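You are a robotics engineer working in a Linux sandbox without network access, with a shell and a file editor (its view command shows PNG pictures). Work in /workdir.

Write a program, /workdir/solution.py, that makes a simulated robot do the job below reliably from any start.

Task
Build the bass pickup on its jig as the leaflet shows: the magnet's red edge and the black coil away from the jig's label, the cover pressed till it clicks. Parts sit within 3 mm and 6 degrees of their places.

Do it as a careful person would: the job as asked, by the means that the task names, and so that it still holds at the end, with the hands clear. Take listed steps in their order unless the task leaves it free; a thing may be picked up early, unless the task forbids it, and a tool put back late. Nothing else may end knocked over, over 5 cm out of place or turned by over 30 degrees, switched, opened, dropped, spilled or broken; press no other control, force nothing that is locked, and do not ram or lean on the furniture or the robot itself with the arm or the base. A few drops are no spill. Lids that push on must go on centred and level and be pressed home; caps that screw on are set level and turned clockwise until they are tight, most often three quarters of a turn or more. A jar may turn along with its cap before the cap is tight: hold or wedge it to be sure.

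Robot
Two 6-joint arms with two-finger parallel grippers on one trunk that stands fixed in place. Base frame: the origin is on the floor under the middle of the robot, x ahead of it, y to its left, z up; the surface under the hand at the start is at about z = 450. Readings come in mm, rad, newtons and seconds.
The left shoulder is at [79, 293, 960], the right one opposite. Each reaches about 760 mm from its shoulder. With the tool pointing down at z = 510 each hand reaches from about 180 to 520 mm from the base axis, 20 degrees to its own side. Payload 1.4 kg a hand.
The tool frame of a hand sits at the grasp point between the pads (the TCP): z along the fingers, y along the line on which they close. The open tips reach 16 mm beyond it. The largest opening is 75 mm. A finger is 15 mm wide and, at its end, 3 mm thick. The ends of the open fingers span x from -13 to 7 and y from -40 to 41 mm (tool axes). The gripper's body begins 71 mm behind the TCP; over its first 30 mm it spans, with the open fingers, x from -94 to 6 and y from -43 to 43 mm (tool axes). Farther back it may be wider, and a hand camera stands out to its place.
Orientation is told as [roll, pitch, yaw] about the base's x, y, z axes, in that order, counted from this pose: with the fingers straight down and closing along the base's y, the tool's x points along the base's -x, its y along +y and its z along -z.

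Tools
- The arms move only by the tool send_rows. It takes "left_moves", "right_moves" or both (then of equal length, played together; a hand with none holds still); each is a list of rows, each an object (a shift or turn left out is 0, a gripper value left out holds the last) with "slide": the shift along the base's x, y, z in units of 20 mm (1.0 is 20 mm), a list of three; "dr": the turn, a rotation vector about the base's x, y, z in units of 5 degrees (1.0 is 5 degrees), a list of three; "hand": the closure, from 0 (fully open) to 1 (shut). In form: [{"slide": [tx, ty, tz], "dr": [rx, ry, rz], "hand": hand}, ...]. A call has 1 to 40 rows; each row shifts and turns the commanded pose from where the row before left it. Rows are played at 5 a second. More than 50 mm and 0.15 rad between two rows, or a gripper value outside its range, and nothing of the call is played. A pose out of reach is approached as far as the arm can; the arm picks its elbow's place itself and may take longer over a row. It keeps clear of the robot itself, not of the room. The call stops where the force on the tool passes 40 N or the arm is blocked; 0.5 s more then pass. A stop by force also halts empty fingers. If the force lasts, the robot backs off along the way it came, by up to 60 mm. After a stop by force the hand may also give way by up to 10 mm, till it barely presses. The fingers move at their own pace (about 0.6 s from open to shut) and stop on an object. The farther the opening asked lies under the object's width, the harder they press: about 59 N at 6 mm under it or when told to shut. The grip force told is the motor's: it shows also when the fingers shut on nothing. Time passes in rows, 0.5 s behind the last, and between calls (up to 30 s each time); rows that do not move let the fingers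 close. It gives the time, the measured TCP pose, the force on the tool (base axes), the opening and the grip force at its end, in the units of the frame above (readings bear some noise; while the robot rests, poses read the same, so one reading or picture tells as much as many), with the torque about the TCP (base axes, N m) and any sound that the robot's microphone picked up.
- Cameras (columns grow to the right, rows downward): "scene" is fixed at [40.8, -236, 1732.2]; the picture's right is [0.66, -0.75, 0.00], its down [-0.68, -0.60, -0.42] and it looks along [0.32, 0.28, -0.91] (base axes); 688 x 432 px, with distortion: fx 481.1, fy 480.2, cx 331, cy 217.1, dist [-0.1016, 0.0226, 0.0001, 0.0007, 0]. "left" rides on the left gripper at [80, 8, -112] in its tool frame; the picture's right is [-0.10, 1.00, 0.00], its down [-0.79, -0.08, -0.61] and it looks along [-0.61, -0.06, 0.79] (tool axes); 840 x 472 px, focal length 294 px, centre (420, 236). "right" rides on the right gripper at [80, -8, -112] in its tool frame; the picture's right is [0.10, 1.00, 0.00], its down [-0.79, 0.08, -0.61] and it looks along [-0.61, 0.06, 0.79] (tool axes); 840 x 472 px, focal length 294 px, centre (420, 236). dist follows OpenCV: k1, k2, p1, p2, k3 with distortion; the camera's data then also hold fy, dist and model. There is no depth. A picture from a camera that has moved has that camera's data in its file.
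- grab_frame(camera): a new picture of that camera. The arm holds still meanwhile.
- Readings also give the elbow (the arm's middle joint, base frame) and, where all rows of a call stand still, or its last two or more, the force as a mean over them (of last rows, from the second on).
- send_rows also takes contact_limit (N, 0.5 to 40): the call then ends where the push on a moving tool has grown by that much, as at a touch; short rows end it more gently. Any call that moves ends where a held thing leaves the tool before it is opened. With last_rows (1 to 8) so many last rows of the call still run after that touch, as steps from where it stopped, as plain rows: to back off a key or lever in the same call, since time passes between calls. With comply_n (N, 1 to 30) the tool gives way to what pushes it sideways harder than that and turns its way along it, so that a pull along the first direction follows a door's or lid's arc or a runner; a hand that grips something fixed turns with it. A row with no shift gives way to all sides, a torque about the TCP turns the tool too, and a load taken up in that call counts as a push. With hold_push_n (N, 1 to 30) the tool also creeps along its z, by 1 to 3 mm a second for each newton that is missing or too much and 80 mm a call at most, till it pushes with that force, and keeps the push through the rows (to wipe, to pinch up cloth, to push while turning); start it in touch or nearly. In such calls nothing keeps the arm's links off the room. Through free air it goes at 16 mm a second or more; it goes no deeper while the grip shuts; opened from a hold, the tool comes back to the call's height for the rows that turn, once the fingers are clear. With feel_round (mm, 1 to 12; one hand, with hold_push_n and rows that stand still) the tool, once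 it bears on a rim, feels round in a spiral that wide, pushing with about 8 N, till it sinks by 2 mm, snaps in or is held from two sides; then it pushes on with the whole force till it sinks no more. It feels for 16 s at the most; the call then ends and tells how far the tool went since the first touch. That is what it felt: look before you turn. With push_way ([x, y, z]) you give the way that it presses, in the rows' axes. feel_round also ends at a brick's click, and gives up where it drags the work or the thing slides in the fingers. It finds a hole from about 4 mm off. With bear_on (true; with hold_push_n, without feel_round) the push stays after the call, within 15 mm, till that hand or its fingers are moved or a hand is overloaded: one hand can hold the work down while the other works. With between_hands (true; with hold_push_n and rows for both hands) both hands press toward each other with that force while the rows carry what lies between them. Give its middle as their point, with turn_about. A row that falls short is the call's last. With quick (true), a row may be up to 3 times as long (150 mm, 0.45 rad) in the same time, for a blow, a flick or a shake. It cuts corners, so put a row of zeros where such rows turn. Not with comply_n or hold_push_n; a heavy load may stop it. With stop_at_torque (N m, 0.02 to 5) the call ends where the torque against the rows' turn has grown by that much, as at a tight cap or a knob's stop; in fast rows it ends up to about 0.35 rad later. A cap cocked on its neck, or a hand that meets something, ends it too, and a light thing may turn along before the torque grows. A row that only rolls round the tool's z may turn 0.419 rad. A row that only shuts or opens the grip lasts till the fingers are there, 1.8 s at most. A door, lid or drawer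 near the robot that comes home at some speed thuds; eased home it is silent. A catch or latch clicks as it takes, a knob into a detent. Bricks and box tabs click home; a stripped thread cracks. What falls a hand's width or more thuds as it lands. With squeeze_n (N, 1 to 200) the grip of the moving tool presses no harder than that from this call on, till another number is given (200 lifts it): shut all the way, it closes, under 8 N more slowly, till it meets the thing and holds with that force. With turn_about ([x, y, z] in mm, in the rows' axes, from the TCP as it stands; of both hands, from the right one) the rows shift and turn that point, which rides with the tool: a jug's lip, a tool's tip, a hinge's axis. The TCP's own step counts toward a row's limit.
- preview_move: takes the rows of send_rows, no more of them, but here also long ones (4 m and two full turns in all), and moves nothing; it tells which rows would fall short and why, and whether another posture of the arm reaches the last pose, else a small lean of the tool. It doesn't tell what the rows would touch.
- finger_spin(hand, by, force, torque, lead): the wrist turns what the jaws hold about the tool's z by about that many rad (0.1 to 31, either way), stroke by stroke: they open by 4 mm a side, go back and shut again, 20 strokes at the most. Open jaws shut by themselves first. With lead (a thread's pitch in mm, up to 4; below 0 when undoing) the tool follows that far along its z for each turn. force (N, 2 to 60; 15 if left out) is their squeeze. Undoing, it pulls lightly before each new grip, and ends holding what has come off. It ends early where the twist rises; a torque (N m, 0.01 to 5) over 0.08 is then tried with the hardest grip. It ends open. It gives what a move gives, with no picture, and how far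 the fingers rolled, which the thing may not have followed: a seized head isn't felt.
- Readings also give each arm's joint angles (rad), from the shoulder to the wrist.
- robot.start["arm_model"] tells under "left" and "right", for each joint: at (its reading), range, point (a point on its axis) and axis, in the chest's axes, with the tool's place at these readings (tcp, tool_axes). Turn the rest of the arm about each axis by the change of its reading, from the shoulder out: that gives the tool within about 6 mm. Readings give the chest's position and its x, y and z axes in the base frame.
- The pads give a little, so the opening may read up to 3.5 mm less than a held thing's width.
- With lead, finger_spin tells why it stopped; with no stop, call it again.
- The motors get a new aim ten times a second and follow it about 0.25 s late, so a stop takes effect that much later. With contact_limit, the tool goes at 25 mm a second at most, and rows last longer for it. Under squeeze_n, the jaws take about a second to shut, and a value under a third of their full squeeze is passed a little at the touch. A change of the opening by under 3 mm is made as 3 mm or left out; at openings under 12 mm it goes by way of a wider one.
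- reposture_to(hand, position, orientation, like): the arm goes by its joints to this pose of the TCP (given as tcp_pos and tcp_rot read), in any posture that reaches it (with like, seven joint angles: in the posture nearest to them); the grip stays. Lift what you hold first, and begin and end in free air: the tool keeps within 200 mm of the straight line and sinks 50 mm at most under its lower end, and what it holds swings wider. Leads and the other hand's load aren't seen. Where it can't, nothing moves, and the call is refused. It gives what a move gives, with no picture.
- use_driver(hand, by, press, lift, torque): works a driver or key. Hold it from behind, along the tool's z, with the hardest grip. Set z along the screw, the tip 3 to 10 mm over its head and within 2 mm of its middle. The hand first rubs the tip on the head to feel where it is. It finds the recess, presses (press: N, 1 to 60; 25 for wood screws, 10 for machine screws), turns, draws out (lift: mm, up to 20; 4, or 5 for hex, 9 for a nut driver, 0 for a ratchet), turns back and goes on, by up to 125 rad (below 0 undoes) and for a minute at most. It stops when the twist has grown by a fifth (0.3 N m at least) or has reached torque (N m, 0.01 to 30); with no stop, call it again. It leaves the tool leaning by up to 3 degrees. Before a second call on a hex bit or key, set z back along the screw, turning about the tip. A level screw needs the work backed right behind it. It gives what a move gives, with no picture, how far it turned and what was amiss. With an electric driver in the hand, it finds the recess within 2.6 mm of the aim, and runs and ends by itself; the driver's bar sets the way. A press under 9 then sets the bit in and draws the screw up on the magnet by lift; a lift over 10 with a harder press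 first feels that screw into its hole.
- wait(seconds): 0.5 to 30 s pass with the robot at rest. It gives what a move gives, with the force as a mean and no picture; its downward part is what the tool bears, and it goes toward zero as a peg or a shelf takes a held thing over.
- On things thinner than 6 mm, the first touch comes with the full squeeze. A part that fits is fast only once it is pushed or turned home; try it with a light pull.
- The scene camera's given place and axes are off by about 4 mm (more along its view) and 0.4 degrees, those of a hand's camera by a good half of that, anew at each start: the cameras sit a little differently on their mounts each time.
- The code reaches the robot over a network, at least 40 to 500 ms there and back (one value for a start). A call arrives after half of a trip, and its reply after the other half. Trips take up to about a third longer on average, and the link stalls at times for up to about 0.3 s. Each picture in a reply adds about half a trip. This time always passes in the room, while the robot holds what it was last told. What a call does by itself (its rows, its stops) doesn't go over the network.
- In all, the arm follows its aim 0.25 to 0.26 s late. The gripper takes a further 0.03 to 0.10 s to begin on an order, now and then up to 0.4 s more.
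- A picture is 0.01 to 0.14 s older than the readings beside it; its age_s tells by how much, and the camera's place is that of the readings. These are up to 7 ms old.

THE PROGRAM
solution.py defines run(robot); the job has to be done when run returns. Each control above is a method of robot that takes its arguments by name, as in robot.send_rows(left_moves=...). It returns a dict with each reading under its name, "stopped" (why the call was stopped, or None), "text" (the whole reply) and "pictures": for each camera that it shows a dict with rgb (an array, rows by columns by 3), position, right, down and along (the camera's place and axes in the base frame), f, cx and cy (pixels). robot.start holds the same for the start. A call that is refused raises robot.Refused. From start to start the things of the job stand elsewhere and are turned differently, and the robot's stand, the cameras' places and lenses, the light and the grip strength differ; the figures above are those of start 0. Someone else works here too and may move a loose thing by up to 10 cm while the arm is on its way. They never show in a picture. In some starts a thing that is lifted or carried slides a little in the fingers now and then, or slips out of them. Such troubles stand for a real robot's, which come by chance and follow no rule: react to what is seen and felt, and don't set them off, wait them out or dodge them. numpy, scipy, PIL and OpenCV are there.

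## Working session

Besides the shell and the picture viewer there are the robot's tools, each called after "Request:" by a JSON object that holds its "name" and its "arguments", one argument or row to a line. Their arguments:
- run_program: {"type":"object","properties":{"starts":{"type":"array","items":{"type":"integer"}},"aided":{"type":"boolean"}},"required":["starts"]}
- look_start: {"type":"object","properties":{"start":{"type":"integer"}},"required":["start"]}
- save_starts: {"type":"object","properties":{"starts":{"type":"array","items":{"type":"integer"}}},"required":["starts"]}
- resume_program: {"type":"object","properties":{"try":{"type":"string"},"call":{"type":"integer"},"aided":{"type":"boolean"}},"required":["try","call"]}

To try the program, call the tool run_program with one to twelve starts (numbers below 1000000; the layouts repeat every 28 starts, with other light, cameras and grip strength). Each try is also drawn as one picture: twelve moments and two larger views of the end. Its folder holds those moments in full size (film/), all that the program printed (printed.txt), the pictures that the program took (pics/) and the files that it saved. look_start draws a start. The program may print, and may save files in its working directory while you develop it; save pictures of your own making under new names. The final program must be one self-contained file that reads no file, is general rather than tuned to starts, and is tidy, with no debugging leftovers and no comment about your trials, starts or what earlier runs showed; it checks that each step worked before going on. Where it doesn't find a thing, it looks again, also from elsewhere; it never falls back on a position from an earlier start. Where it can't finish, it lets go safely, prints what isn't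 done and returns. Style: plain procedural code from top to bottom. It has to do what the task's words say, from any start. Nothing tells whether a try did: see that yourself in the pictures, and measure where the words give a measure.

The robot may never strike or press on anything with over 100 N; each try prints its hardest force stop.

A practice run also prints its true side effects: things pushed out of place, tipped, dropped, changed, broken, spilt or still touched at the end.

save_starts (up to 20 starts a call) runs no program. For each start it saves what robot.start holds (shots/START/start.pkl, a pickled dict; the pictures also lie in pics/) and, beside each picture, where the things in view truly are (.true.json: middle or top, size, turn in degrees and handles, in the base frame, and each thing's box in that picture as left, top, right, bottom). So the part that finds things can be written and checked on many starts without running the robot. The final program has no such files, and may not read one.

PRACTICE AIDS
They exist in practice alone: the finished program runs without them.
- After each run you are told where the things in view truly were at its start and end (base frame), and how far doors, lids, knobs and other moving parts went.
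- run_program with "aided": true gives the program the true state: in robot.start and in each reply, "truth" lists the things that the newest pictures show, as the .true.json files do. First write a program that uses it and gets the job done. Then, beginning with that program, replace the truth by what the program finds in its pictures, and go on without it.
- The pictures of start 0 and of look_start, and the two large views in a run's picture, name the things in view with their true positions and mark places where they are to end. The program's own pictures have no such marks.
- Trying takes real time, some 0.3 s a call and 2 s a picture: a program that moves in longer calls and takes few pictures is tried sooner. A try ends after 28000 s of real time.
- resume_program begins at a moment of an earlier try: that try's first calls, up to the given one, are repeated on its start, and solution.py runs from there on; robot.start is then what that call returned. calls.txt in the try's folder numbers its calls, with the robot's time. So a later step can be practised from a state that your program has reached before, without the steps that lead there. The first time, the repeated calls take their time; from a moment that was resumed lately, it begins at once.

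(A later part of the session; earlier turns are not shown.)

Request:
{"name": "run_program", "arguments": {
  "starts": [106,107,108,109,110,111,112,113,114,115,116,117]
}}

```text
start 106: the program ran to its end; ended at 1393 s after 527 calls; force stops 0; side effects: none; picture: runs/036_start106/film.png
truly, at the start (base frame, mm): base plate middle [325.0, 76.0, 755.0], turned 69.0 degrees; bar magnet middle [319.0, -296.0, 744.0], turned 78.0 degrees; black coil middle [478.0, -258.0, 746.0], turned 67.0 degrees; cream coil middle [306.0, -78.0, 746.0], turned -92.0 degrees; pole piece middle [298.0, -174.0, 752.0], turned 27.0 degrees; pole piece middle [514.0, 154.0, 752.0], turned -51.0 degrees; pole piece middle [656.0, 109.0, 752.0], turned -131.0 degrees; pole piece middle [604.0, 92.0, 752.0], turned 141.0 degrees; pole piece middle [640.0, -107.0, 752.0], turned -103.0 degrees; pole piece middle [412.0, 128.0, 752.0], turned 0.0 degrees; pole piece middle [335.0, -189.0, 752.0], turned 95.0 degrees; pole piece middle [574.0, 178.0, 752.0], turned -135.0 degrees; mounting ring middle [562.0, -89.0, 745.0], turned -95.0 degrees; pickup cover middle [396.0, -107.0, 751.0], turned 93.0 degrees; pointer knob middle [412.0, 276.0, 749.0], turned -70.0 degrees; pointer knob middle [478.0, 277.0, 749.0], turned -125.0 degrees
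truly, at the end (base frame, mm): base plate middle [472.0, -86.0, 765.0], turned 90.0 degrees; bar magnet middle [472.0, -86.0, 762.0], turned -90.0 degrees; black coil middle [478.0, -258.0, 746.0], turned 67.0 degrees; cream coil middle [385.0, -67.0, 769.0], turned -83.0 degrees; pole piece middle [298.0, -174.0, 752.0], turned 27.0 degrees; pole piece middle [514.0, 154.0, 752.0], turned -51.0 degrees; pole piece middle [656.0, 109.0, 752.0], turned -131.0 degrees; pole piece middle [604.0, 92.0, 752.0], turned 141.0 degrees; pole piece middle [640.0, -107.0, 752.0], turned -103.0 degrees; pole piece middle [412.0, 128.0, 752.0], turned 0.0 degrees; pole piece middle [335.0, -189.0, 752.0], turned 95.0 degrees; pole piece middle [574.0, 178.0, 752.0], turned -135.0 degrees; mounting ring middle [562.0, -89.0, 745.0], turned -95.0 degrees; pickup cover middle [396.0, -107.0, 751.0], turned 93.0 degrees; pilot lens middle [323.0, 350.0, 750.0], turned -90.0 degrees; fuse cap middle [383.0, 350.0, 753.0], turned -90.0 degrees
Not done: cream coil, black coil, pole in hole 1 of the black coil, pole in hole 2 of the black coil, pole in hole 3 of the black coil, pole in hole 4 of the black coil, pole in hole 1 of the cream coil, pole in hole 2 of the cream coil, pole in hole 3 of the cream coil, pole in hole 4 of the cream coil, cover, ring

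start 107: the program ran to its end; ended at 1284 s after 716 calls; force stops 0; side effects: none; picture: runs/036_start107/film.png
truly, at the start (base frame, mm): base plate middle [344.0, 271.0, 749.0], turned 172.0 degrees; bar magnet middle [691.0, -208.0, 744.0], turned 34.0 degrees; black coil middle [572.0, -169.0, 746.0], turned 59.0 degrees; cream coil middle [335.0, -120.0, 746.0], turned -12.0 degrees; pole piece middle [555.0, 117.0, 752.0], turned -85.0 degrees; pole piece middle [512.0, -92.0, 752.0], turned -59.0 degrees; pole piece middle [398.0, -6.0, 752.0], turned 122.0 degrees; pole piece middle [394.0, 49.0, 752.0], turned 179.0 degrees; pole piece middle [369.0, 166.0, 752.0], turned 82.0 degrees; pole piece middle [261.0, 68.0, 752.0], turned 154.0 degrees; pole piece middle [433.0, -136.0, 752.0], turned 144.0 degrees; pole piece middle [523.0, 247.0, 752.0], turned -60.0 degrees; mounting ring middle [615.0, -2.0, 745.0], turned 69.0 degrees; pickup cover middle [312.0, -18.0, 751.0], turned 108.0 degrees; pointer knob middle [412.0, 377.0, 749.0], turned -70.0 degrees; pointer knob middle [478.0, 378.0, 749.0], turned -125.0 degrees
truly, at the end (base frame, mm): base plate middle [473.0, 16.0, 765.0], turned 90.0 degrees; black coil middle [485.0, 16.0, 772.0], turned 90.0 degrees; cream coil middle [461.0, 15.0, 772.0], turned -90.0 degrees; pole piece middle [485.0, -13.0, 771.0], turned -100.0 degrees; pole piece middle [461.0, 44.0, 771.0], turned -58.0 degrees; pole piece middle [461.0, 6.0, 771.0], turned 138.0 degrees; pole piece middle [485.0, 6.0, 771.0], turned -167.0 degrees; pole piece middle [461.0, 25.0, 771.0], turned -115.0 degrees; pole piece middle [484.0, 25.0, 771.0], turned -162.0 degrees; pole piece middle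 [461.0, -13.0, 771.0], turned -52.0 degrees; pole piece middle [485.0, 44.0, 771.0], turned 121.0 degrees; mounting ring middle [473.0, 16.0, 764.0], turned 90.0 degrees; pickup cover middle [473.0, 16.0, 770.0], turned 90.0 degrees; pilot lens middle [323.0, 450.0, 750.0], turned -90.0 degrees; fuse cap middle [383.0, 450.0, 753.0], turned -90.0 degrees; valve shield middle [448.0, 450.0, 769.0], turned -90.0 degrees

start 108: the program ran to its end; ended at 2148 s after 1099 calls; force stops 0; side effects: none; picture: runs/036_start108/film.png
truly, at the start (base frame, mm): base plate middle [389.0, 327.0, 749.0], turned 165.0 degrees; bar magnet middle [382.0, -105.0, 744.0], turned 88.0 degrees; black coil middle [674.0, -70.0, 746.0], turned 149.0 degrees; cream coil middle [489.0, -118.0, 746.0], turned -116.0 degrees; pole piece middle [408.0, 88.0, 752.0], turned 177.0 degrees; pole piece middle [325.0, 143.0, 752.0], turned 89.0 degrees; pole piece middle [528.0, 290.0, 752.0], turned 81.0 degrees; pole piece middle [509.0, 156.0, 752.0], turned 137.0 degrees; pole piece middle [551.0, 337.0, 752.0], turned -13.0 degrees; pole piece middle [348.0, 76.0, 752.0], turned 69.0 degrees; pole piece middle [678.0, 289.0, 752.0], turned -166.0 degrees; pole piece middle [658.0, 331.0, 752.0], turned -172.0 degrees; mounting ring middle [634.0, 110.0, 745.0], turned -82.0 degrees; pickup cover middle [397.0, -1.0, 751.0], turned -19.0 degrees; pointer knob middle [462.0, 427.0, 749.0], turned -70.0 degrees; pilot lens middle [373.0, 500.0, 750.0], turned -90.0 degrees
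truly, at the end (base frame, mm): base plate middle [524.0, 65.0, 765.0], turned 90.0 degrees; black coil middle [536.0, 64.0, 772.0], turned -90.0 degrees; cream coil middle [512.0, 65.0, 772.0], turned -90.0 degrees; pole piece middle [512.0, 56.0, 771.0], turned -16.0 degrees; pole piece middle [512.0, 37.0, 771.0], turned 121.0 degrees; pole piece middle [536.0, 93.0, 771.0], turned 34.0 degrees; pole piece middle [512.0, 93.0, 771.0], turned -87.0 degrees; pole piece middle [536.0, 36.0, 771.0], turned -23.0 degrees; pole piece middle [512.0, 74.0, 771.0], turned 57.0 degrees; pole piece middle [536.0, 55.0, 771.0], turned 135.0 degrees; pole piece middle [536.0, 74.0, 771.0], turned -153.0 degrees; mounting ring middle [523.0, 65.0, 764.0], turned -90.0 degrees; pickup cover middle [524.0, 65.0, 770.0], turned -90.0 degrees; fuse cap middle [433.0, 500.0, 753.0], turned -90.0 degrees; valve shield middle [498.0, 500.0, 769.0], turned -90.0 degrees; pointer knob middle [528.0, 428.0, 749.0], turned -125.0 degrees

start 109: the program ran to its end; ended at 1293 s after 725 calls; force stops 0; side effects: none; picture: runs/036_start109/film.png
truly, at the start (base frame, mm): base plate middle [243.0, 105.0, 757.0], turned -90.0 degrees; bar magnet middle [287.0, -172.0, 744.0], turned 68.0 degrees; black coil middle [536.0, -144.0, 746.0], turned 118.0 degrees; cream coil middle [391.0, -163.0, 746.0], turned 102.0 degrees; pole piece middle [244.0, 12.0, 752.0], turned 11.0 degrees; pole piece middle [222.0, 241.0, 752.0], turned 89.0 degrees; pole piece middle [519.0, 114.0, 752.0], turned 52.0 degrees; pole piece middle [191.0, 129.0, 752.0], turned -69.0 degrees; pole piece middle [504.0, 142.0, 752.0], turned 19.0 degrees; pole piece middle [352.0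, 257.0, 752.0], turned -93.0 degrees; pole piece middle [230.0, -158.0, 752.0], turned 132.0 degrees; pole piece middle [520.0, 237.0, 752.0], turned 130.0 degrees; mounting ring middle [470.0, 7.0, 745.0], turned -102.0 degrees; pickup cover middle [295.0, -70.0, 751.0], turned -91.0 degrees; pointer knob middle [312.0, 377.0, 749.0], turned -70.0 degrees; pointer knob middle [378.0, 377.0, 749.0], turned -125.0 degrees
truly, at the end (base frame, mm): black coil middle [384.0, 15.0, 772.0], turned 90.0 degrees; cream coil middle [360.0, 15.0, 772.0], turned 90.0 degrees; pole piece middle [361.0, 6.0, 771.0], turned -153.0 degrees; pole piece middle [360.0, 44.0, 771.0], turned -31.0 degrees; pole piece middle [360.0, 25.0, 771.0], turned 38.0 degrees; pole piece middle [361.0, -13.0, 771.0], turned 129.0 degrees; pole piece middle [385.0, -13.0, 771.0], turned 165.0 degrees; pole piece middle [385.0, 25.0, 771.0], turned 56.0 degrees; pole piece middle [384.0, 44.0, 771.0], turned -124.0 degrees; pole piece middle [385.0, 6.0, 771.0], turned -94.0 degrees; mounting ring middle [373.0, 15.0, 764.0], turned 90.0 degrees; pickup cover middle [372.0, 15.0, 770.0], turned -90.0 degrees; pointer knob middle [312.0, 377.0, 749.0], turned -70.0 degrees; valve shield middle [414.0, 450.0, 769.0], turned -90.0 degrees; pointer knob middle [378.0, 377.0, 749.0], turned -125.0 degrees; pointer knob middle [444.0, 376.0, 749.0], turned -50.0 degrees

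start 110: the program ran to its end; ended at 1790 s after 935 calls; force stops 0; side effects: none; picture: runs/036_start110/film.png
truly, at the start (base frame, mm): base plate middle [530.0, 300.0, 749.0], turned 8.0 degrees; bar magnet middle [318.0, -202.0, 744.0], turned 33.0 degrees; black coil middle [627.0, -181.0, 746.0], turned -36.0 degrees; cream coil middle [494.0, -155.0, 746.0], turned -97.0 degrees; pole piece middle [446.0, -154.0, 752.0], turned 109.0 degrees; pole piece middle [490.0, 241.0, 752.0], turned -72.0 degrees; pole piece middle [421.0, 21.0, 752.0], turned -120.0 degrees; pole piece middle [643.0, -46.0, 752.0], turned 53.0 degrees; pole piece middle [371.0, 41.0, 752.0], turned -140.0 degrees; pole piece middle [610.0, 181.0, 752.0], turned 171.0 degrees; pole piece middle [627.0, 156.0, 752.0], turned 1.0 degrees; pole piece middle [553.0, -186.0, 752.0], turned -14.0 degrees; mounting ring middle [576.0, 34.0, 745.0], turned -88.0 degrees; pickup cover middle [325.0, -96.0, 751.0], turned -154.0 degrees; pointer knob middle [412.0, 376.0, 749.0], turned -70.0 degrees; pointer knob middle [478.0, 377.0, 749.0], turned -125.0 degrees
truly, at the end (base frame, mm): pole piece middle [462.0, -15.0, 771.0], turned -54.0 degrees; pole piece middle [462.0, 24.0, 771.0], turned -104.0 degrees; pole piece middle [486.0, 43.0, 771.0], turned -44.0 degrees; pole piece middle [485.0, 24.0, 771.0], turned 95.0 degrees; pole piece middle [462.0, 5.0, 771.0], turned 75.0 degrees; pole piece middle [486.0, -14.0, 771.0], turned -77.0 degrees; pole piece middle [462.0, 43.0, 771.0], turned -32.0 degrees; pole piece middle [485.0, 5.0, 771.0], turned 151.0 degrees; mounting ring middle [473.0, 15.0, 764.0], turned -90.0 degrees; pickup cover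 middle [474.0, 14.0, 770.0], turned 90.0 degrees; valve shield middle [448.0, 450.0, 769.0], turned -90.0 degrees; pointer knob middle [412.0, 376.0, 749.0], turned -70.0 degrees; pointer knob middle [478.0, 377.0, 749.0], turned -125.0 degrees; valve shield middle [514.0, 450.0, 769.0], turned -90.0 degrees; pointer knob middle [544.0, 376.0, 749.0], turned -50.0 degrees; valve shield middle [580.0, 450.0, 769.0], turned -90.0 degrees

start 111: the program ran to its end; ended at 1292 s after 726 calls; force stops 0; side effects: none; picture: runs/036_start111/film.png
truly, at the start (base frame, mm): base plate middle [293.0, 105.0, 757.0], turned -90.0 degrees; bar magnet middle [322.0, -162.0, 744.0], turned 21.0 degrees; black coil middle [536.0, -210.0, 746.0], turned 5.0 degrees; cream coil middle [428.0, -163.0, 746.0], turned 27.0 degrees; pole piece middle [238.0, 197.0, 752.0], turned -34.0 degrees; pole piece middle [420.0, 110.0, 752.0], turned -120.0 degrees; pole piece middle [580.0, 47.0, 752.0], turned -49.0 degrees; pole piece middle [211.0, -10.0, 752.0], turned -20.0 degrees; pole piece middle [323.0, 282.0, 752.0], turned -60.0 degrees; pole piece middle [432.0, 254.0, 752.0], turned 8.0 degrees; pole piece middle [232.0, 35.0, 752.0], turned -100.0 degrees; pole piece middle [492.0, 56.0, 752.0], turned -143.0 degrees; mounting ring middle [515.0, -41.0, 745.0], turned 95.0 degrees; pickup cover middle [301.0, -35.0, 751.0], turned 5.0 degrees; pointer knob middle [362.0, 377.0, 749.0], turned -70.0 degrees; pointer knob middle [428.0, 377.0, 749.0], turned -125.0 degrees
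truly, at the end (base frame, mm): base plate middle [423.0, 15.0, 765.0], turned -90.0 degrees; black coil middle [435.0, 16.0, 772.0], turned 90.0 degrees; cream coil middle [411.0, 16.0, 772.0], turned 90.0 degrees; pole piece middle [410.0, 6.0, 771.0], turned 46.0 degrees; pole piece middle [435.0, 44.0, 771.0], turned 27.0 degrees; pole piece middle [435.0, 6.0, 771.0], turned -45.0 degrees; pole piece middle [435.0, 25.0, 771.0], turned 102.0 degrees; pole piece middle [435.0, -12.0, 771.0], turned 78.0 degrees; pole piece middle [410.0, 25.0, 771.0], turned -11.0 degrees; pole piece middle [410.0, 44.0, 771.0], turned -55.0 degrees; pole piece middle [411.0, -13.0, 771.0], turned -165.0 degrees; mounting ring middle [423.0, 15.0, 764.0], turned 90.0 degrees; pickup cover middle [423.0, 15.0, 770.0], turned 90.0 degrees; pilot lens middle [273.0, 450.0, 750.0], turned -90.0 degrees; fuse cap middle [333.0, 450.0, 753.0], turned -90.0 degrees; valve shield middle [398.0, 450.0, 769.0], turned -90.0 degrees

start 112: the program ran to its end; ended at 1335 s after 766 calls; force stops 0; side effects: none; picture: runs/036_start112/film.png
truly, at the start (base frame, mm): base plate middle [266.0, 125.0, 755.0], turned 70.0 degrees; bar magnet middle [562.0, -219.0, 744.0], turned 142.0 degrees; black coil middle [372.0, -180.0, 746.0], turned 70.0 degrees; cream coil middle [327.0, -34.0, 746.0], turned -12.0 degrees; pole piece middle [282.0, -116.0, 752.0], turned -86.0 degrees; pole piece middle [457.0, -138.0, 752.0], turned 16.0 degrees; pole piece middle [350.0, 69.0, 752.0], turned -130.0 degrees; pole piece middle [545.0, 207.0, 752.0], turned -77.0 degrees; pole piece middle [538.0, -133.0, 752.0], turned -82.0 degrees; pole piece middle [568.0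, 157.0, 752.0], turned 148.0 degrees; pole piece middle [369.0, 14.0, 752.0], turned 178.0 degrees; pole piece middle [476.0, 3.0, 752.0], turned -59.0 degrees; mounting ring middle [557.0, -12.0, 745.0], turned 68.0 degrees; pickup cover middle [265.0, -211.0, 751.0], turned -48.0 degrees; pointer knob middle [362.0, 327.0, 749.0], turned -70.0 degrees; pointer knob middle [428.0, 328.0, 749.0], turned -125.0 degrees
truly, at the end (base frame, mm): base plate middle [424.0, -35.0, 765.0], turned 90.0 degrees; black coil middle [436.0, -34.0, 772.0], turned 90.0 degrees; cream coil middle [412.0, -34.0, 772.0], turned 90.0 degrees; pole piece middle [436.0, -44.0, 771.0], turned 99.0 degrees; pole piece middle [411.0, -44.0, 771.0], turned 21.0 degrees; pole piece middle [411.0, -24.0, 771.0], turned -105.0 degrees; pole piece middle [435.0, -25.0, 771.0], turned -104.0 degrees; pole piece middle [412.0, -6.0, 771.0], turned -48.0 degrees; pole piece middle [435.0, -63.0, 771.0], turned -30.0 degrees; pole piece middle [435.0, -6.0, 771.0], turned -120.0 degrees; pole piece middle [412.0, -63.0, 771.0], turned -115.0 degrees; mounting ring middle [424.0, -35.0, 764.0], turned 90.0 degrees; pickup cover middle [424.0, -35.0, 770.0], turned 90.0 degrees; fuse cap middle [333.0, 400.0, 753.0], turned -90.0 degrees; pilot lens middle [273.0, 400.0, 750.0], turned -90.0 degrees; valve shield middle [398.0, 400.0, 769.0], turned -90.0 degrees

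start 113: the program ran to its end; ended at 1505 s after 772 calls; force stops 0; side effects: none; picture: runs/036_start113/film.png
truly, at the start (base frame, mm): base plate middle [364.0, 235.0, 749.0], turned 171.0 degrees; bar magnet middle [524.0, -215.0, 744.0], turned -86.0 degrees; black coil middle [357.0, -118.0, 746.0], turned -69.0 degrees; cream coil middle [589.0, -257.0, 746.0], turned -133.0 degrees; pole piece middle [585.0, -75.0, 752.0], turned 163.0 degrees; pole piece middle [332.0, 133.0, 752.0], turned -44.0 degrees; pole piece middle [328.0, 36.0, 752.0], turned 87.0 degrees; pole piece middle [424.0, -154.0, 752.0], turned 101.0 degrees; pole piece middle [330.0, -1.0, 752.0], turned 24.0 degrees; pole piece middle [239.0, -178.0, 752.0], turned -137.0 degrees; pole piece middle [540.0, -64.0, 752.0], turned 72.0 degrees; pole piece middle [545.0, 117.0, 745.0], turned 90.0 degrees; mounting ring middle [556.0, 17.0, 745.0], turned -2.0 degrees; pickup cover middle [283.0, -98.0, 751.0], turned -86.0 degrees; pointer knob middle [362.0, 327.0, 749.0], turned -70.0 degrees; pointer knob middle [428.0, 327.0, 749.0], turned -125.0 degrees
truly, at the end (base frame, mm): pole piece middle [434.0, -26.0, 771.0], turned 179.0 degrees; pole piece middle [410.0, -7.0, 771.0], turned -28.0 degrees; pole piece middle [410.0, -26.0, 771.0], turned 74.0 degrees; pole piece middle [410.0, -45.0, 771.0], turned -65.0 degrees; pole piece middle [434.0, -45.0, 771.0], turned -169.0 degrees; pole piece middle [434.0, -7.0, 771.0], turned 134.0 degrees; pole piece middle [434.0, -63.0, 771.0], turned -124.0 degrees; pole piece middle [410.0, -64.0, 771.0], turned 15.0 degrees; mounting ring middle [423.0, -35.0, 764.0], turned -90.0 degrees;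 pickup cover middle [422.0, -36.0, 770.0], turned -90.0 degrees; valve shield middle [530.0, 400.0, 769.0], turned -90.0 degrees; pointer knob middle [494.0, 326.0, 749.0], turned -50.0 degrees

start 114: the program ran to its end; ended at 1653 s after 745 calls; force stops 0; side effects: none; picture: runs/036_start114/film.png
truly, at the start (base frame, mm): base plate middle [325.0, 243.0, 749.0], turned 46.0 degrees; bar magnet middle [414.0, -133.0, 744.0], turned -96.0 degrees; black coil middle [574.0, -46.0, 746.0], turned 130.0 degrees; cream coil middle [505.0, -129.0, 746.0], turned 14.0 degrees; pole piece middle [385.0, 67.0, 752.0], turned -13.0 degrees; pole piece middle [528.0, 62.0, 752.0], turned 52.0 degrees; pole piece middle [591.0, 330.0, 752.0], turned -177.0 degrees; pole piece middle [326.0, 74.0, 752.0], turned 162.0 degrees; pole piece middle [524.0, 155.0, 752.0], turned -77.0 degrees; pole piece middle [562.0, 343.0, 752.0], turned -117.0 degrees; pole piece middle [404.0, 3.0, 752.0], turned -32.0 degrees; pole piece middle [499.0, -35.0, 752.0], turned 104.0 degrees; mounting ring middle [616.0, 116.0, 745.0], turned 77.0 degrees; pickup cover middle [327.0, -43.0, 751.0], turned 121.0 degrees; pointer knob middle [412.0, 426.0, 749.0], turned -70.0 degrees; pilot lens middle [323.0, 500.0, 750.0], turned -90.0 degrees
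truly, at the end (base frame, mm): black coil middle [484.0, 66.0, 772.0], turned 90.0 degrees; cream coil middle [460.0, 66.0, 772.0], turned 90.0 degrees; pole piece middle [461.0, 57.0, 771.0], turned 165.0 degrees; pole piece middle [460.0, 75.0, 771.0], turned -12.0 degrees; pole piece middle [485.0, 94.0, 771.0], turned 2.0 degrees; pole piece middle [461.0, 95.0, 771.0], turned 163.0 degrees; pole piece middle [460.0, 37.0, 771.0], turned -91.0 degrees; pole piece middle [484.0, 37.0, 771.0], turned -145.0 degrees; pole piece middle [484.0, 56.0, 771.0], turned 180.0 degrees; pole piece middle [485.0, 75.0, 771.0], turned 104.0 degrees; mounting ring middle [473.0, 66.0, 764.0], turned 90.0 degrees; pickup cover middle [473.0, 65.0, 770.0], turned 90.0 degrees; fuse cap middle [383.0, 500.0, 753.0], turned -90.0 degrees; pointer knob middle [412.0, 426.0, 749.0], turned -70.0 degrees; valve shield middle [448.0, 500.0, 769.0], turned -90.0 degrees; pointer knob middle [478.0, 427.0, 749.0], turned -125.0 degrees

start 115: the program ran to its end; ended at 1775 s after 843 calls; force stops 0; side effects: none; picture: runs/036_start115/film.png
truly, at the start (base frame, mm): base plate middle [564.0, 159.0, 749.0], turned 176.0 degrees; bar magnet middle [535.0, -39.0, 744.0], turned -16.0 degrees; black coil middle [283.0, -98.0, 746.0], turned 79.0 degrees; cream coil middle [509.0, -130.0, 746.0], turned 43.0 degrees; pole piece middle [467.0, 159.0, 752.0], turned -42.0 degrees; pole piece middle [339.0, 77.0, 752.0], turned 28.0 degrees; pole piece middle [606.0, -44.0, 752.0], turned 71.0 degrees; pole piece middle [280.0, 78.0, 752.0], turned 150.0 degrees; pole piece middle [368.0, -66.0, 752.0], turned 86.0 degrees; pole piece middle [446.0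, 305.0, 752.0], turned 47.0 degrees; pole piece middle [235.0, 137.0, 752.0], turned 73.0 degrees; pole piece middle [345.0, 132.0, 752.0], turned 170.0 degrees; mounting ring middle [536.0, 64.0, 745.0], turned -95.0 degrees; pickup cover middle [305.0, 1.0, 751.0], turned 0.0 degrees; pointer knob middle [362.0, 427.0, 749.0], turned -70.0 degrees; pointer knob middle [428.0, 427.0, 749.0], turned -125.0 degrees
truly, at the end (base frame, mm): black coil middle [434.0, 65.0, 772.0], turned 90.0 degrees; cream coil middle [411.0, 65.0, 772.0], turned 90.0 degrees; pole piece middle [411.0, 75.0, 771.0], turned -56.0 degrees; pole piece middle [435.0, 56.0, 771.0], turned 45.0 degrees; pole piece middle [435.0, 94.0, 771.0], turned 84.0 degrees; pole piece middle [411.0, 56.0, 771.0], turned 180.0 degrees; pole piece middle [434.0, 75.0, 771.0], turned -70.0 degrees; pole piece middle [411.0, 93.0, 771.0], turned 14.0 degrees; pole piece middle [435.0, 36.0, 771.0], turned -2.0 degrees; pole piece middle [411.0, 36.0, 771.0], turned -173.0 degrees; mounting ring middle [423.0, 65.0, 764.0], turned -90.0 degrees; pickup cover middle [423.0, 65.0, 770.0], turned -90.0 degrees; pointer knob middle [362.0, 427.0, 749.0], turned -70.0 degrees; pilot lens middle [273.0, 500.0, 750.0], turned -90.0 degrees; fuse cap middle [333.0, 500.0, 753.0], turned -90.0 degrees; valve shield middle [398.0, 500.0, 769.0], turned -90.0 degrees

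start 116: the program ran to its end; ended at 1392 s after 653 calls; force stops 0; side effects: none; picture: runs/036_start116/film.png
truly, at the start (base frame, mm): base plate middle [295.0, 233.0, 754.0], turned 34.0 degrees; bar magnet middle [384.0, -147.0, 744.0], turned 159.0 degrees; black coil middle [568.0, -103.0, 746.0], turned -102.0 degrees; cream coil middle [473.0, -94.0, 746.0], turned -123.0 degrees; pole piece middle [410.0, 346.0, 752.0], turned 93.0 degrees; pole piece middle [345.0, 18.0, 752.0], turned -78.0 degrees; pole piece middle [598.0, 295.0, 752.0], turned 35.0 degrees; pole piece middle [467.0, 298.0, 752.0], turned 145.0 degrees; pole piece middle [297.0, 37.0, 752.0], turned 16.0 degrees; pole piece middle [361.0, -32.0, 752.0], turned 125.0 degrees; pole piece middle [350.0, 151.0, 752.0], turned -12.0 degrees; pole piece middle [459.0, 344.0, 752.0], turned -25.0 degrees; mounting ring middle [537.0, 90.0, 745.0], turned 127.0 degrees; pickup cover middle [246.0, -57.0, 751.0], turned -78.0 degrees; pointer knob middle [362.0, 427.0, 749.0], turned -70.0 degrees; pointer knob middle [428.0, 427.0, 749.0], turned -125.0 degrees
truly, at the end (base frame, mm): black coil middle [435.0, 65.0, 772.0], turned -90.0 degrees; cream coil middle [411.0, 66.0, 772.0], turned -90.0 degrees; pole piece middle [435.0, 94.0, 771.0], turned -117.0 degrees; pole piece middle [411.0, 94.0, 771.0], turned -69.0 degrees; pole piece middle [411.0, 75.0, 771.0], turned 40.0 degrees; pole piece middle [435.0, 56.0, 771.0], turned 109.0 degrees; pole piece middle [435.0, 75.0, 771.0], turned -150.0 degrees; pole piece middle [411.0, 56.0, 771.0], turned 135.0 degrees; pole piece middle [411.0, 37.0, 771.0], turned 152.0 degrees; pole piece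 middle [435.0, 36.0, 771.0], turned 109.0 degrees; mounting ring middle [423.0, 66.0, 764.0], turned 90.0 degrees; pickup cover middle [423.0, 65.0, 770.0], turned -90.0 degrees; pilot lens middle [273.0, 500.0, 750.0], turned -90.0 degrees; fuse cap middle [333.0, 500.0, 753.0], turned -90.0 degrees; pointer knob middle [362.0, 427.0, 749.0], turned -70.0 degrees; valve shield middle [398.0, 500.0, 769.0], turned -90.0 degrees

start 117: the program ran to its end; ended at 2564 s after 1121 calls; force stops 0; side effects: none; picture: runs/036_start117/film.png
truly, at the start (base frame, mm): base plate middle [343.0, 105.0, 757.0], turned -90.0 degrees; bar magnet middle [324.0, -171.0, 744.0], turned -83.0 degrees; black coil middle [666.0, -18.0, 746.0], turned 101.0 degrees; cream coil middle [406.0, -121.0, 746.0], turned 147.0 degrees; pole piece middle [481.0, 116.0, 752.0], turned 163.0 degrees; pole piece middle [557.0, 266.0, 752.0], turned -20.0 degrees; pole piece middle [620.0, -135.0, 752.0], turned 17.0 degrees; pole piece middle [409.0, 249.0, 752.0], turned 82.0 degrees; pole piece middle [497.0, -82.0, 752.0], turned 59.0 degrees; pole piece middle [633.0, 129.0, 752.0], turned 80.0 degrees; pole piece middle [516.0, 244.0, 752.0], turned 71.0 degrees; pole piece middle [392.0, 213.0, 752.0], turned -64.0 degrees; mounting ring middle [584.0, 36.0, 745.0], turned -88.0 degrees; pickup cover middle [296.0, -57.0, 751.0], turned -81.0 degrees; pilot lens middle [323.0, 450.0, 750.0], turned -90.0 degrees; fuse cap middle [383.0, 450.0, 753.0], turned -90.0 degrees
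truly, at the end (base frame, mm): base plate middle [472.0, 15.0, 765.0], turned -90.0 degrees; black coil middle [484.0, 15.0, 772.0], turned 90.0 degrees; cream coil middle [460.0, 16.0, 772.0], turned -90.0 degrees; pole piece middle [460.0, 26.0, 771.0], turned 162.0 degrees; pole piece middle [484.0, -13.0, 771.0], turned 82.0 degrees; pole piece middle [484.0, 44.0, 771.0], turned 165.0 degrees; pole piece middle [460.0, 44.0, 771.0], turned -127.0 degrees; pole piece middle [516.0, -83.0, 745.0], turned 64.0 degrees; pole piece middle [484.0, 25.0, 771.0], turned -162.0 degrees; pole piece middle [484.0, 6.0, 771.0], turned 55.0 degrees; pole piece middle [460.0, 7.0, 771.0], turned 117.0 degrees; mounting ring middle [588.0, -27.0, 745.0], turned -87.0 degrees; pickup cover middle [296.0, -57.0, 751.0], turned -81.0 degrees; pointer knob middle [412.0, 376.0, 749.0], turned -70.0 degrees; valve shield middle [460.0, 444.0, 769.0], turned -80.0 degrees; pointer knob middle [478.0, 377.0, 749.0], turned -125.0 degrees
Not done: pole in hole 4 of the cream coil, cover, ring
```

View /workdir/runs/036_start106/film.png

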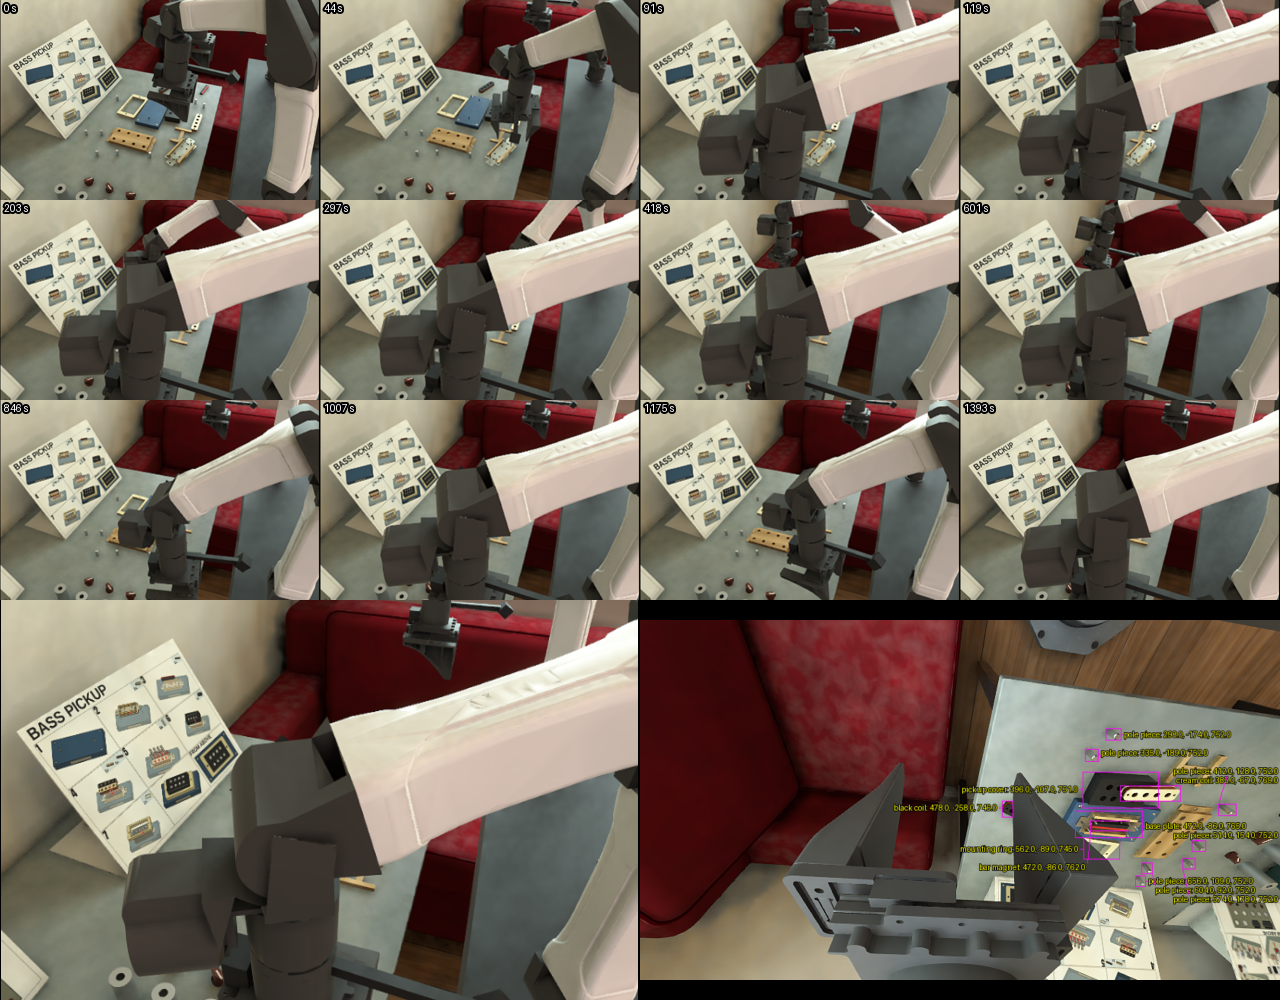

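View /workdir/runs/036_start117/film.png

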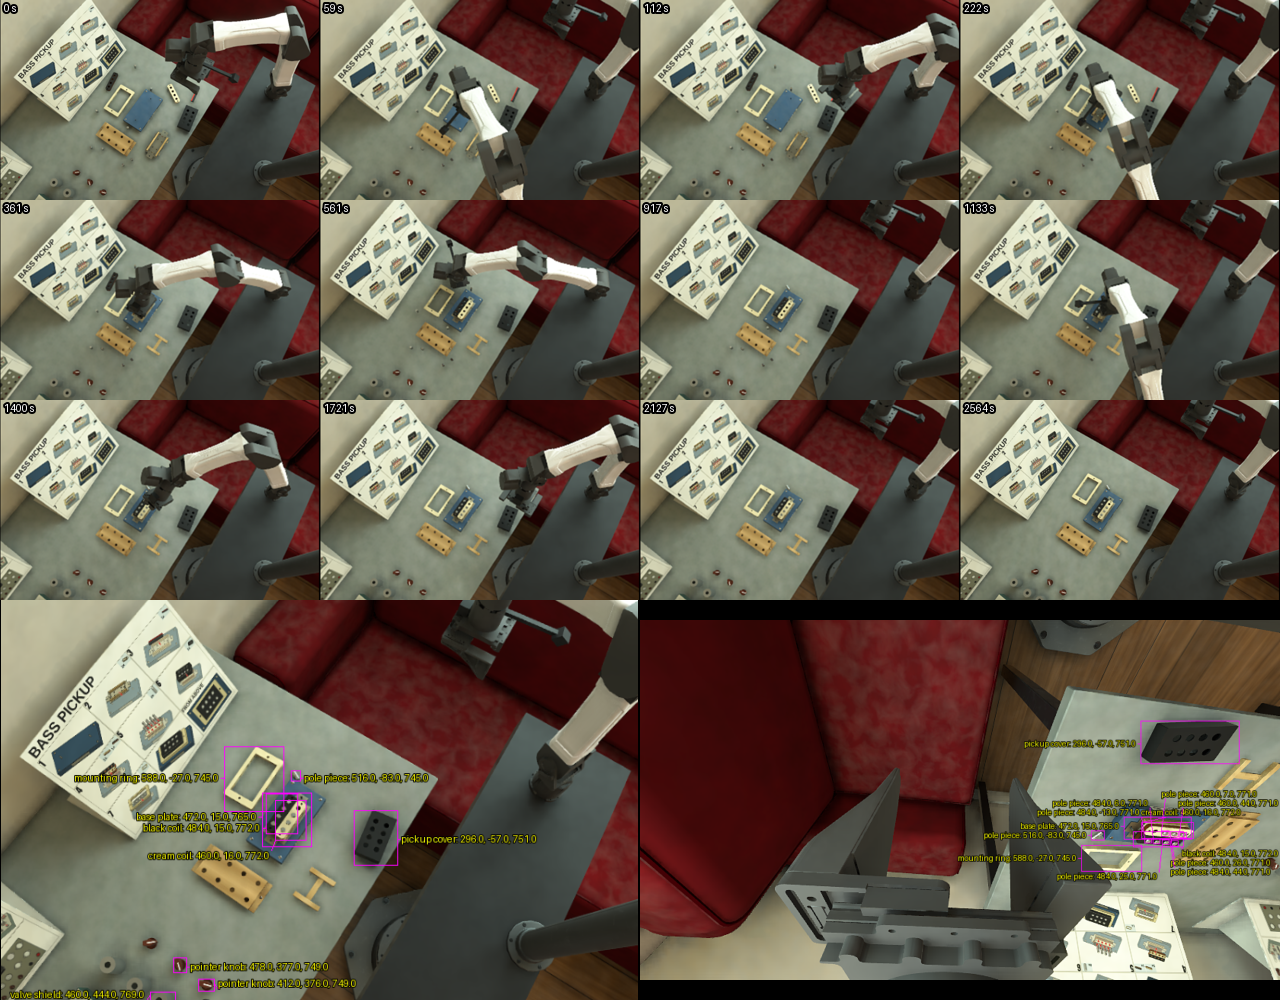

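```bash
cd /workdir && cp solution.py tmp/final_036.py; head -5 runs/036_start106/calls.txt | cut -c1-250; for s in 106 107 108 109 110 111 112 113 114 115 116 117; do echo "== $s"; grep -n -i "left the tool\|thud\|refus\|block" runs/036_start$s/calls.txt | cut -c1-200 | head; done
```

```text
1 0.9 s reposture_to
2 1.8 s reposture_to
3 6.0 s send_rows
4 10.0 s send_rows
5 13.2 s send_rows
== 106
== 107
== 108
== 109
== 110
== 111
== 112
== 113
== 114
== 115
== 116
== 117
```

```bash
cd /workdir && ls runs/036_start106/pics | head -8; cat runs/036_start106/pics/$(ls runs/036_start106/pics | grep json | sed -n 5p); echo; python - <<'E'
for s in (106,117):
    L=[l.split() for l in open(f'/workdir/runs/036_start{s}/calls.txt')]
    out='';last=0
    for l in L:
        t=float(l[1]);c={'send_rows':'m','grab_frame':'G','preview_move':'p','reposture_to':'R','wait':'w'}.get(l[3],'?')
        if t-last>14: out+=f'\n[{l[0]} {t:.0f}] '
        out+=c;last=t
    print(s,out)
E
```

```text
000_left.json
000_left.png
000_right.json
000_right.png
000_scene.json
000_scene.png
008_left.json
008_left.png
{"position": [197.7, 87.9, 1002.0], "right": [0.1042, 0.9942, -0.0255], "down": [0.8635, -0.0777, 0.4984], "along": [0.4936, -0.074, -0.8665], "f": 293.5, "cx": 420.0, "cy": 236.0, "age_s": 0.054}
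106 RRmmmGmGmGmGmGmGmGmGmGmGmGmGmGmGmmGmGmGmGmGmGmGmGmGmGmGmGmGmG
[62 170] pmGmGmGmmGpmmGmGmmmmmmmmmGmmGpmGmGmGmmGpmGmGmGmmmmmmmmmmmGmmGpmGmGmGmmGpmRRmmGmGmGmGmGmGmGmGmGmGmGmGmGmGmmGmGmGmGmGmGmGmGmGmGmGmGmGmG
[195 483] pmGmGmGmmmmmGmGmGmGmGmGmGmGmGmGmGmGmGmGmmGmGmGmGmGmGmGmGmGmGmGmGmGmG
[263 677] mmGmGmGmGmGmGmGmGmGmGmGmGmGmGmmGmGmGmGmGmGmGmGmGmGmGmGmGmG
[321 843] mmGmGmGmGmGmGmGmGmGmGmGmGmGmGmmGmGmGmGmGmGmGmGmGmGmGmGmGmG
[379 1007] mmGmGmGmGmGmGmGmGmGmGmGmGmGmGmmGmGmGmGmGmGmGmGmGmGmGmGmGmG
[437 1172] mmGmGmGmGmGmGmGmGmGmGmGmGmGmGmmGmGmGmGmGmGmGmGmGmGmGmGmGmG
[495 1334] pmGmGmGmGmGmGmGmmmmmmmGmGmGmGmmmm
117 RRmmmGmGmGmGmGmGmGmGmGmGmGmGmGmGmmGmGmGmGmGmGmGmGmGmGmGmGmGmG
[62 177] mpmGmGmGmmGpmGmGmGmGmmmmmmmmGmmGmpmGmGmGmmGpmGmGmmmmmmmmmGmGmGmGmGmmmmmmmmmmmGmmGpmmGmGmGmmmmmGmGmmGpmGmGmGmmmmmmmmmmGmmGmmpmGmGmmmmmmmmmmmGmGmmGpmmGmmmpmGmGmGmmGpmGmGmGmGmmmmmmmmmmmGmmGmpmGmGmGmmmmmmmmGmmGpmmmGmGmGmmmmmmmmGmmmmmmmmGmmGmmpmGmGmGmGmGmmGpmmGmGmGmGmGmGmGmmmmmmmmmmmmmGmmGmpmGmGmGmGmGmmmmmGmGmGmGmGmGmGmGmGmGmGmGmGmGmmGmGmGmGmGmGmGmGmGmGmGmGmGmG
[420 917] mpmGmGmGmmGpmGmGmGmmmmmmmmmmmmGmmGpmGmGmGmGmmGpmmGmGmGmmmmmmmmmmmmmGmmGpmGmGmGmmGpmGmGmGmGmGmGmmmmmmmmmmmmmmmGmGmGmGmGmGmmmmmmmmGmmGpmGmGmGmmGpmGmGmGmGmGmGmGmmmmmmmmmmmGmmGpmGmGmGmmGpmGmGmmmmmmmmmmmmmGmmGmGmGmGmGmGmGmGmGmGmGmGmGmGmGmmGmGmGmGmGmGmGmGmGmGmGmGmGmG
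[681 1445] mpmGmGmGmmmmmmmmmmmGmmmmmmmmmmmGmGmGmGmGmGmGmGmGmGmGmGmGmGmGmGmGmGmGmGmGmmmmmmmmmmmmmmmmmmmmmGmGmGmGmGmGmGmGmGmGmGmGmGmGmmGmGmGmGmGmGmGmGmGmGmGmGmGmG
[830 1787] mmGmGmGmGmGmGmGmGmGmGmGmGmGmGmmGmGmGmGmGmGmGmGmGmGmGmGmGmG
[888 1957] mmGmGmGmGmGmGmGmGmGmGmGmGmGmGmmGmGmGmGmGmGmGmGmGmGmGmGmGmG
[946 2127] mpmGmGmGmGmGmGmGmGmGmGmmmmGmGmGmGmGmGmGmGmGmGmGmGmGmGmmGmGmGmGmGmGmGmGmGmGmGmGmGmG
[1028 2336] mpmGmmGmGmGmGmGmGmGmGmGmGmGmGmGmGmmGmGmGmGmGmGmGmGmGmGmGmGmGmG
[1090 2516] mpmGmGmmmmmmmGmGmGmmmmmmGmGmmmmm
```

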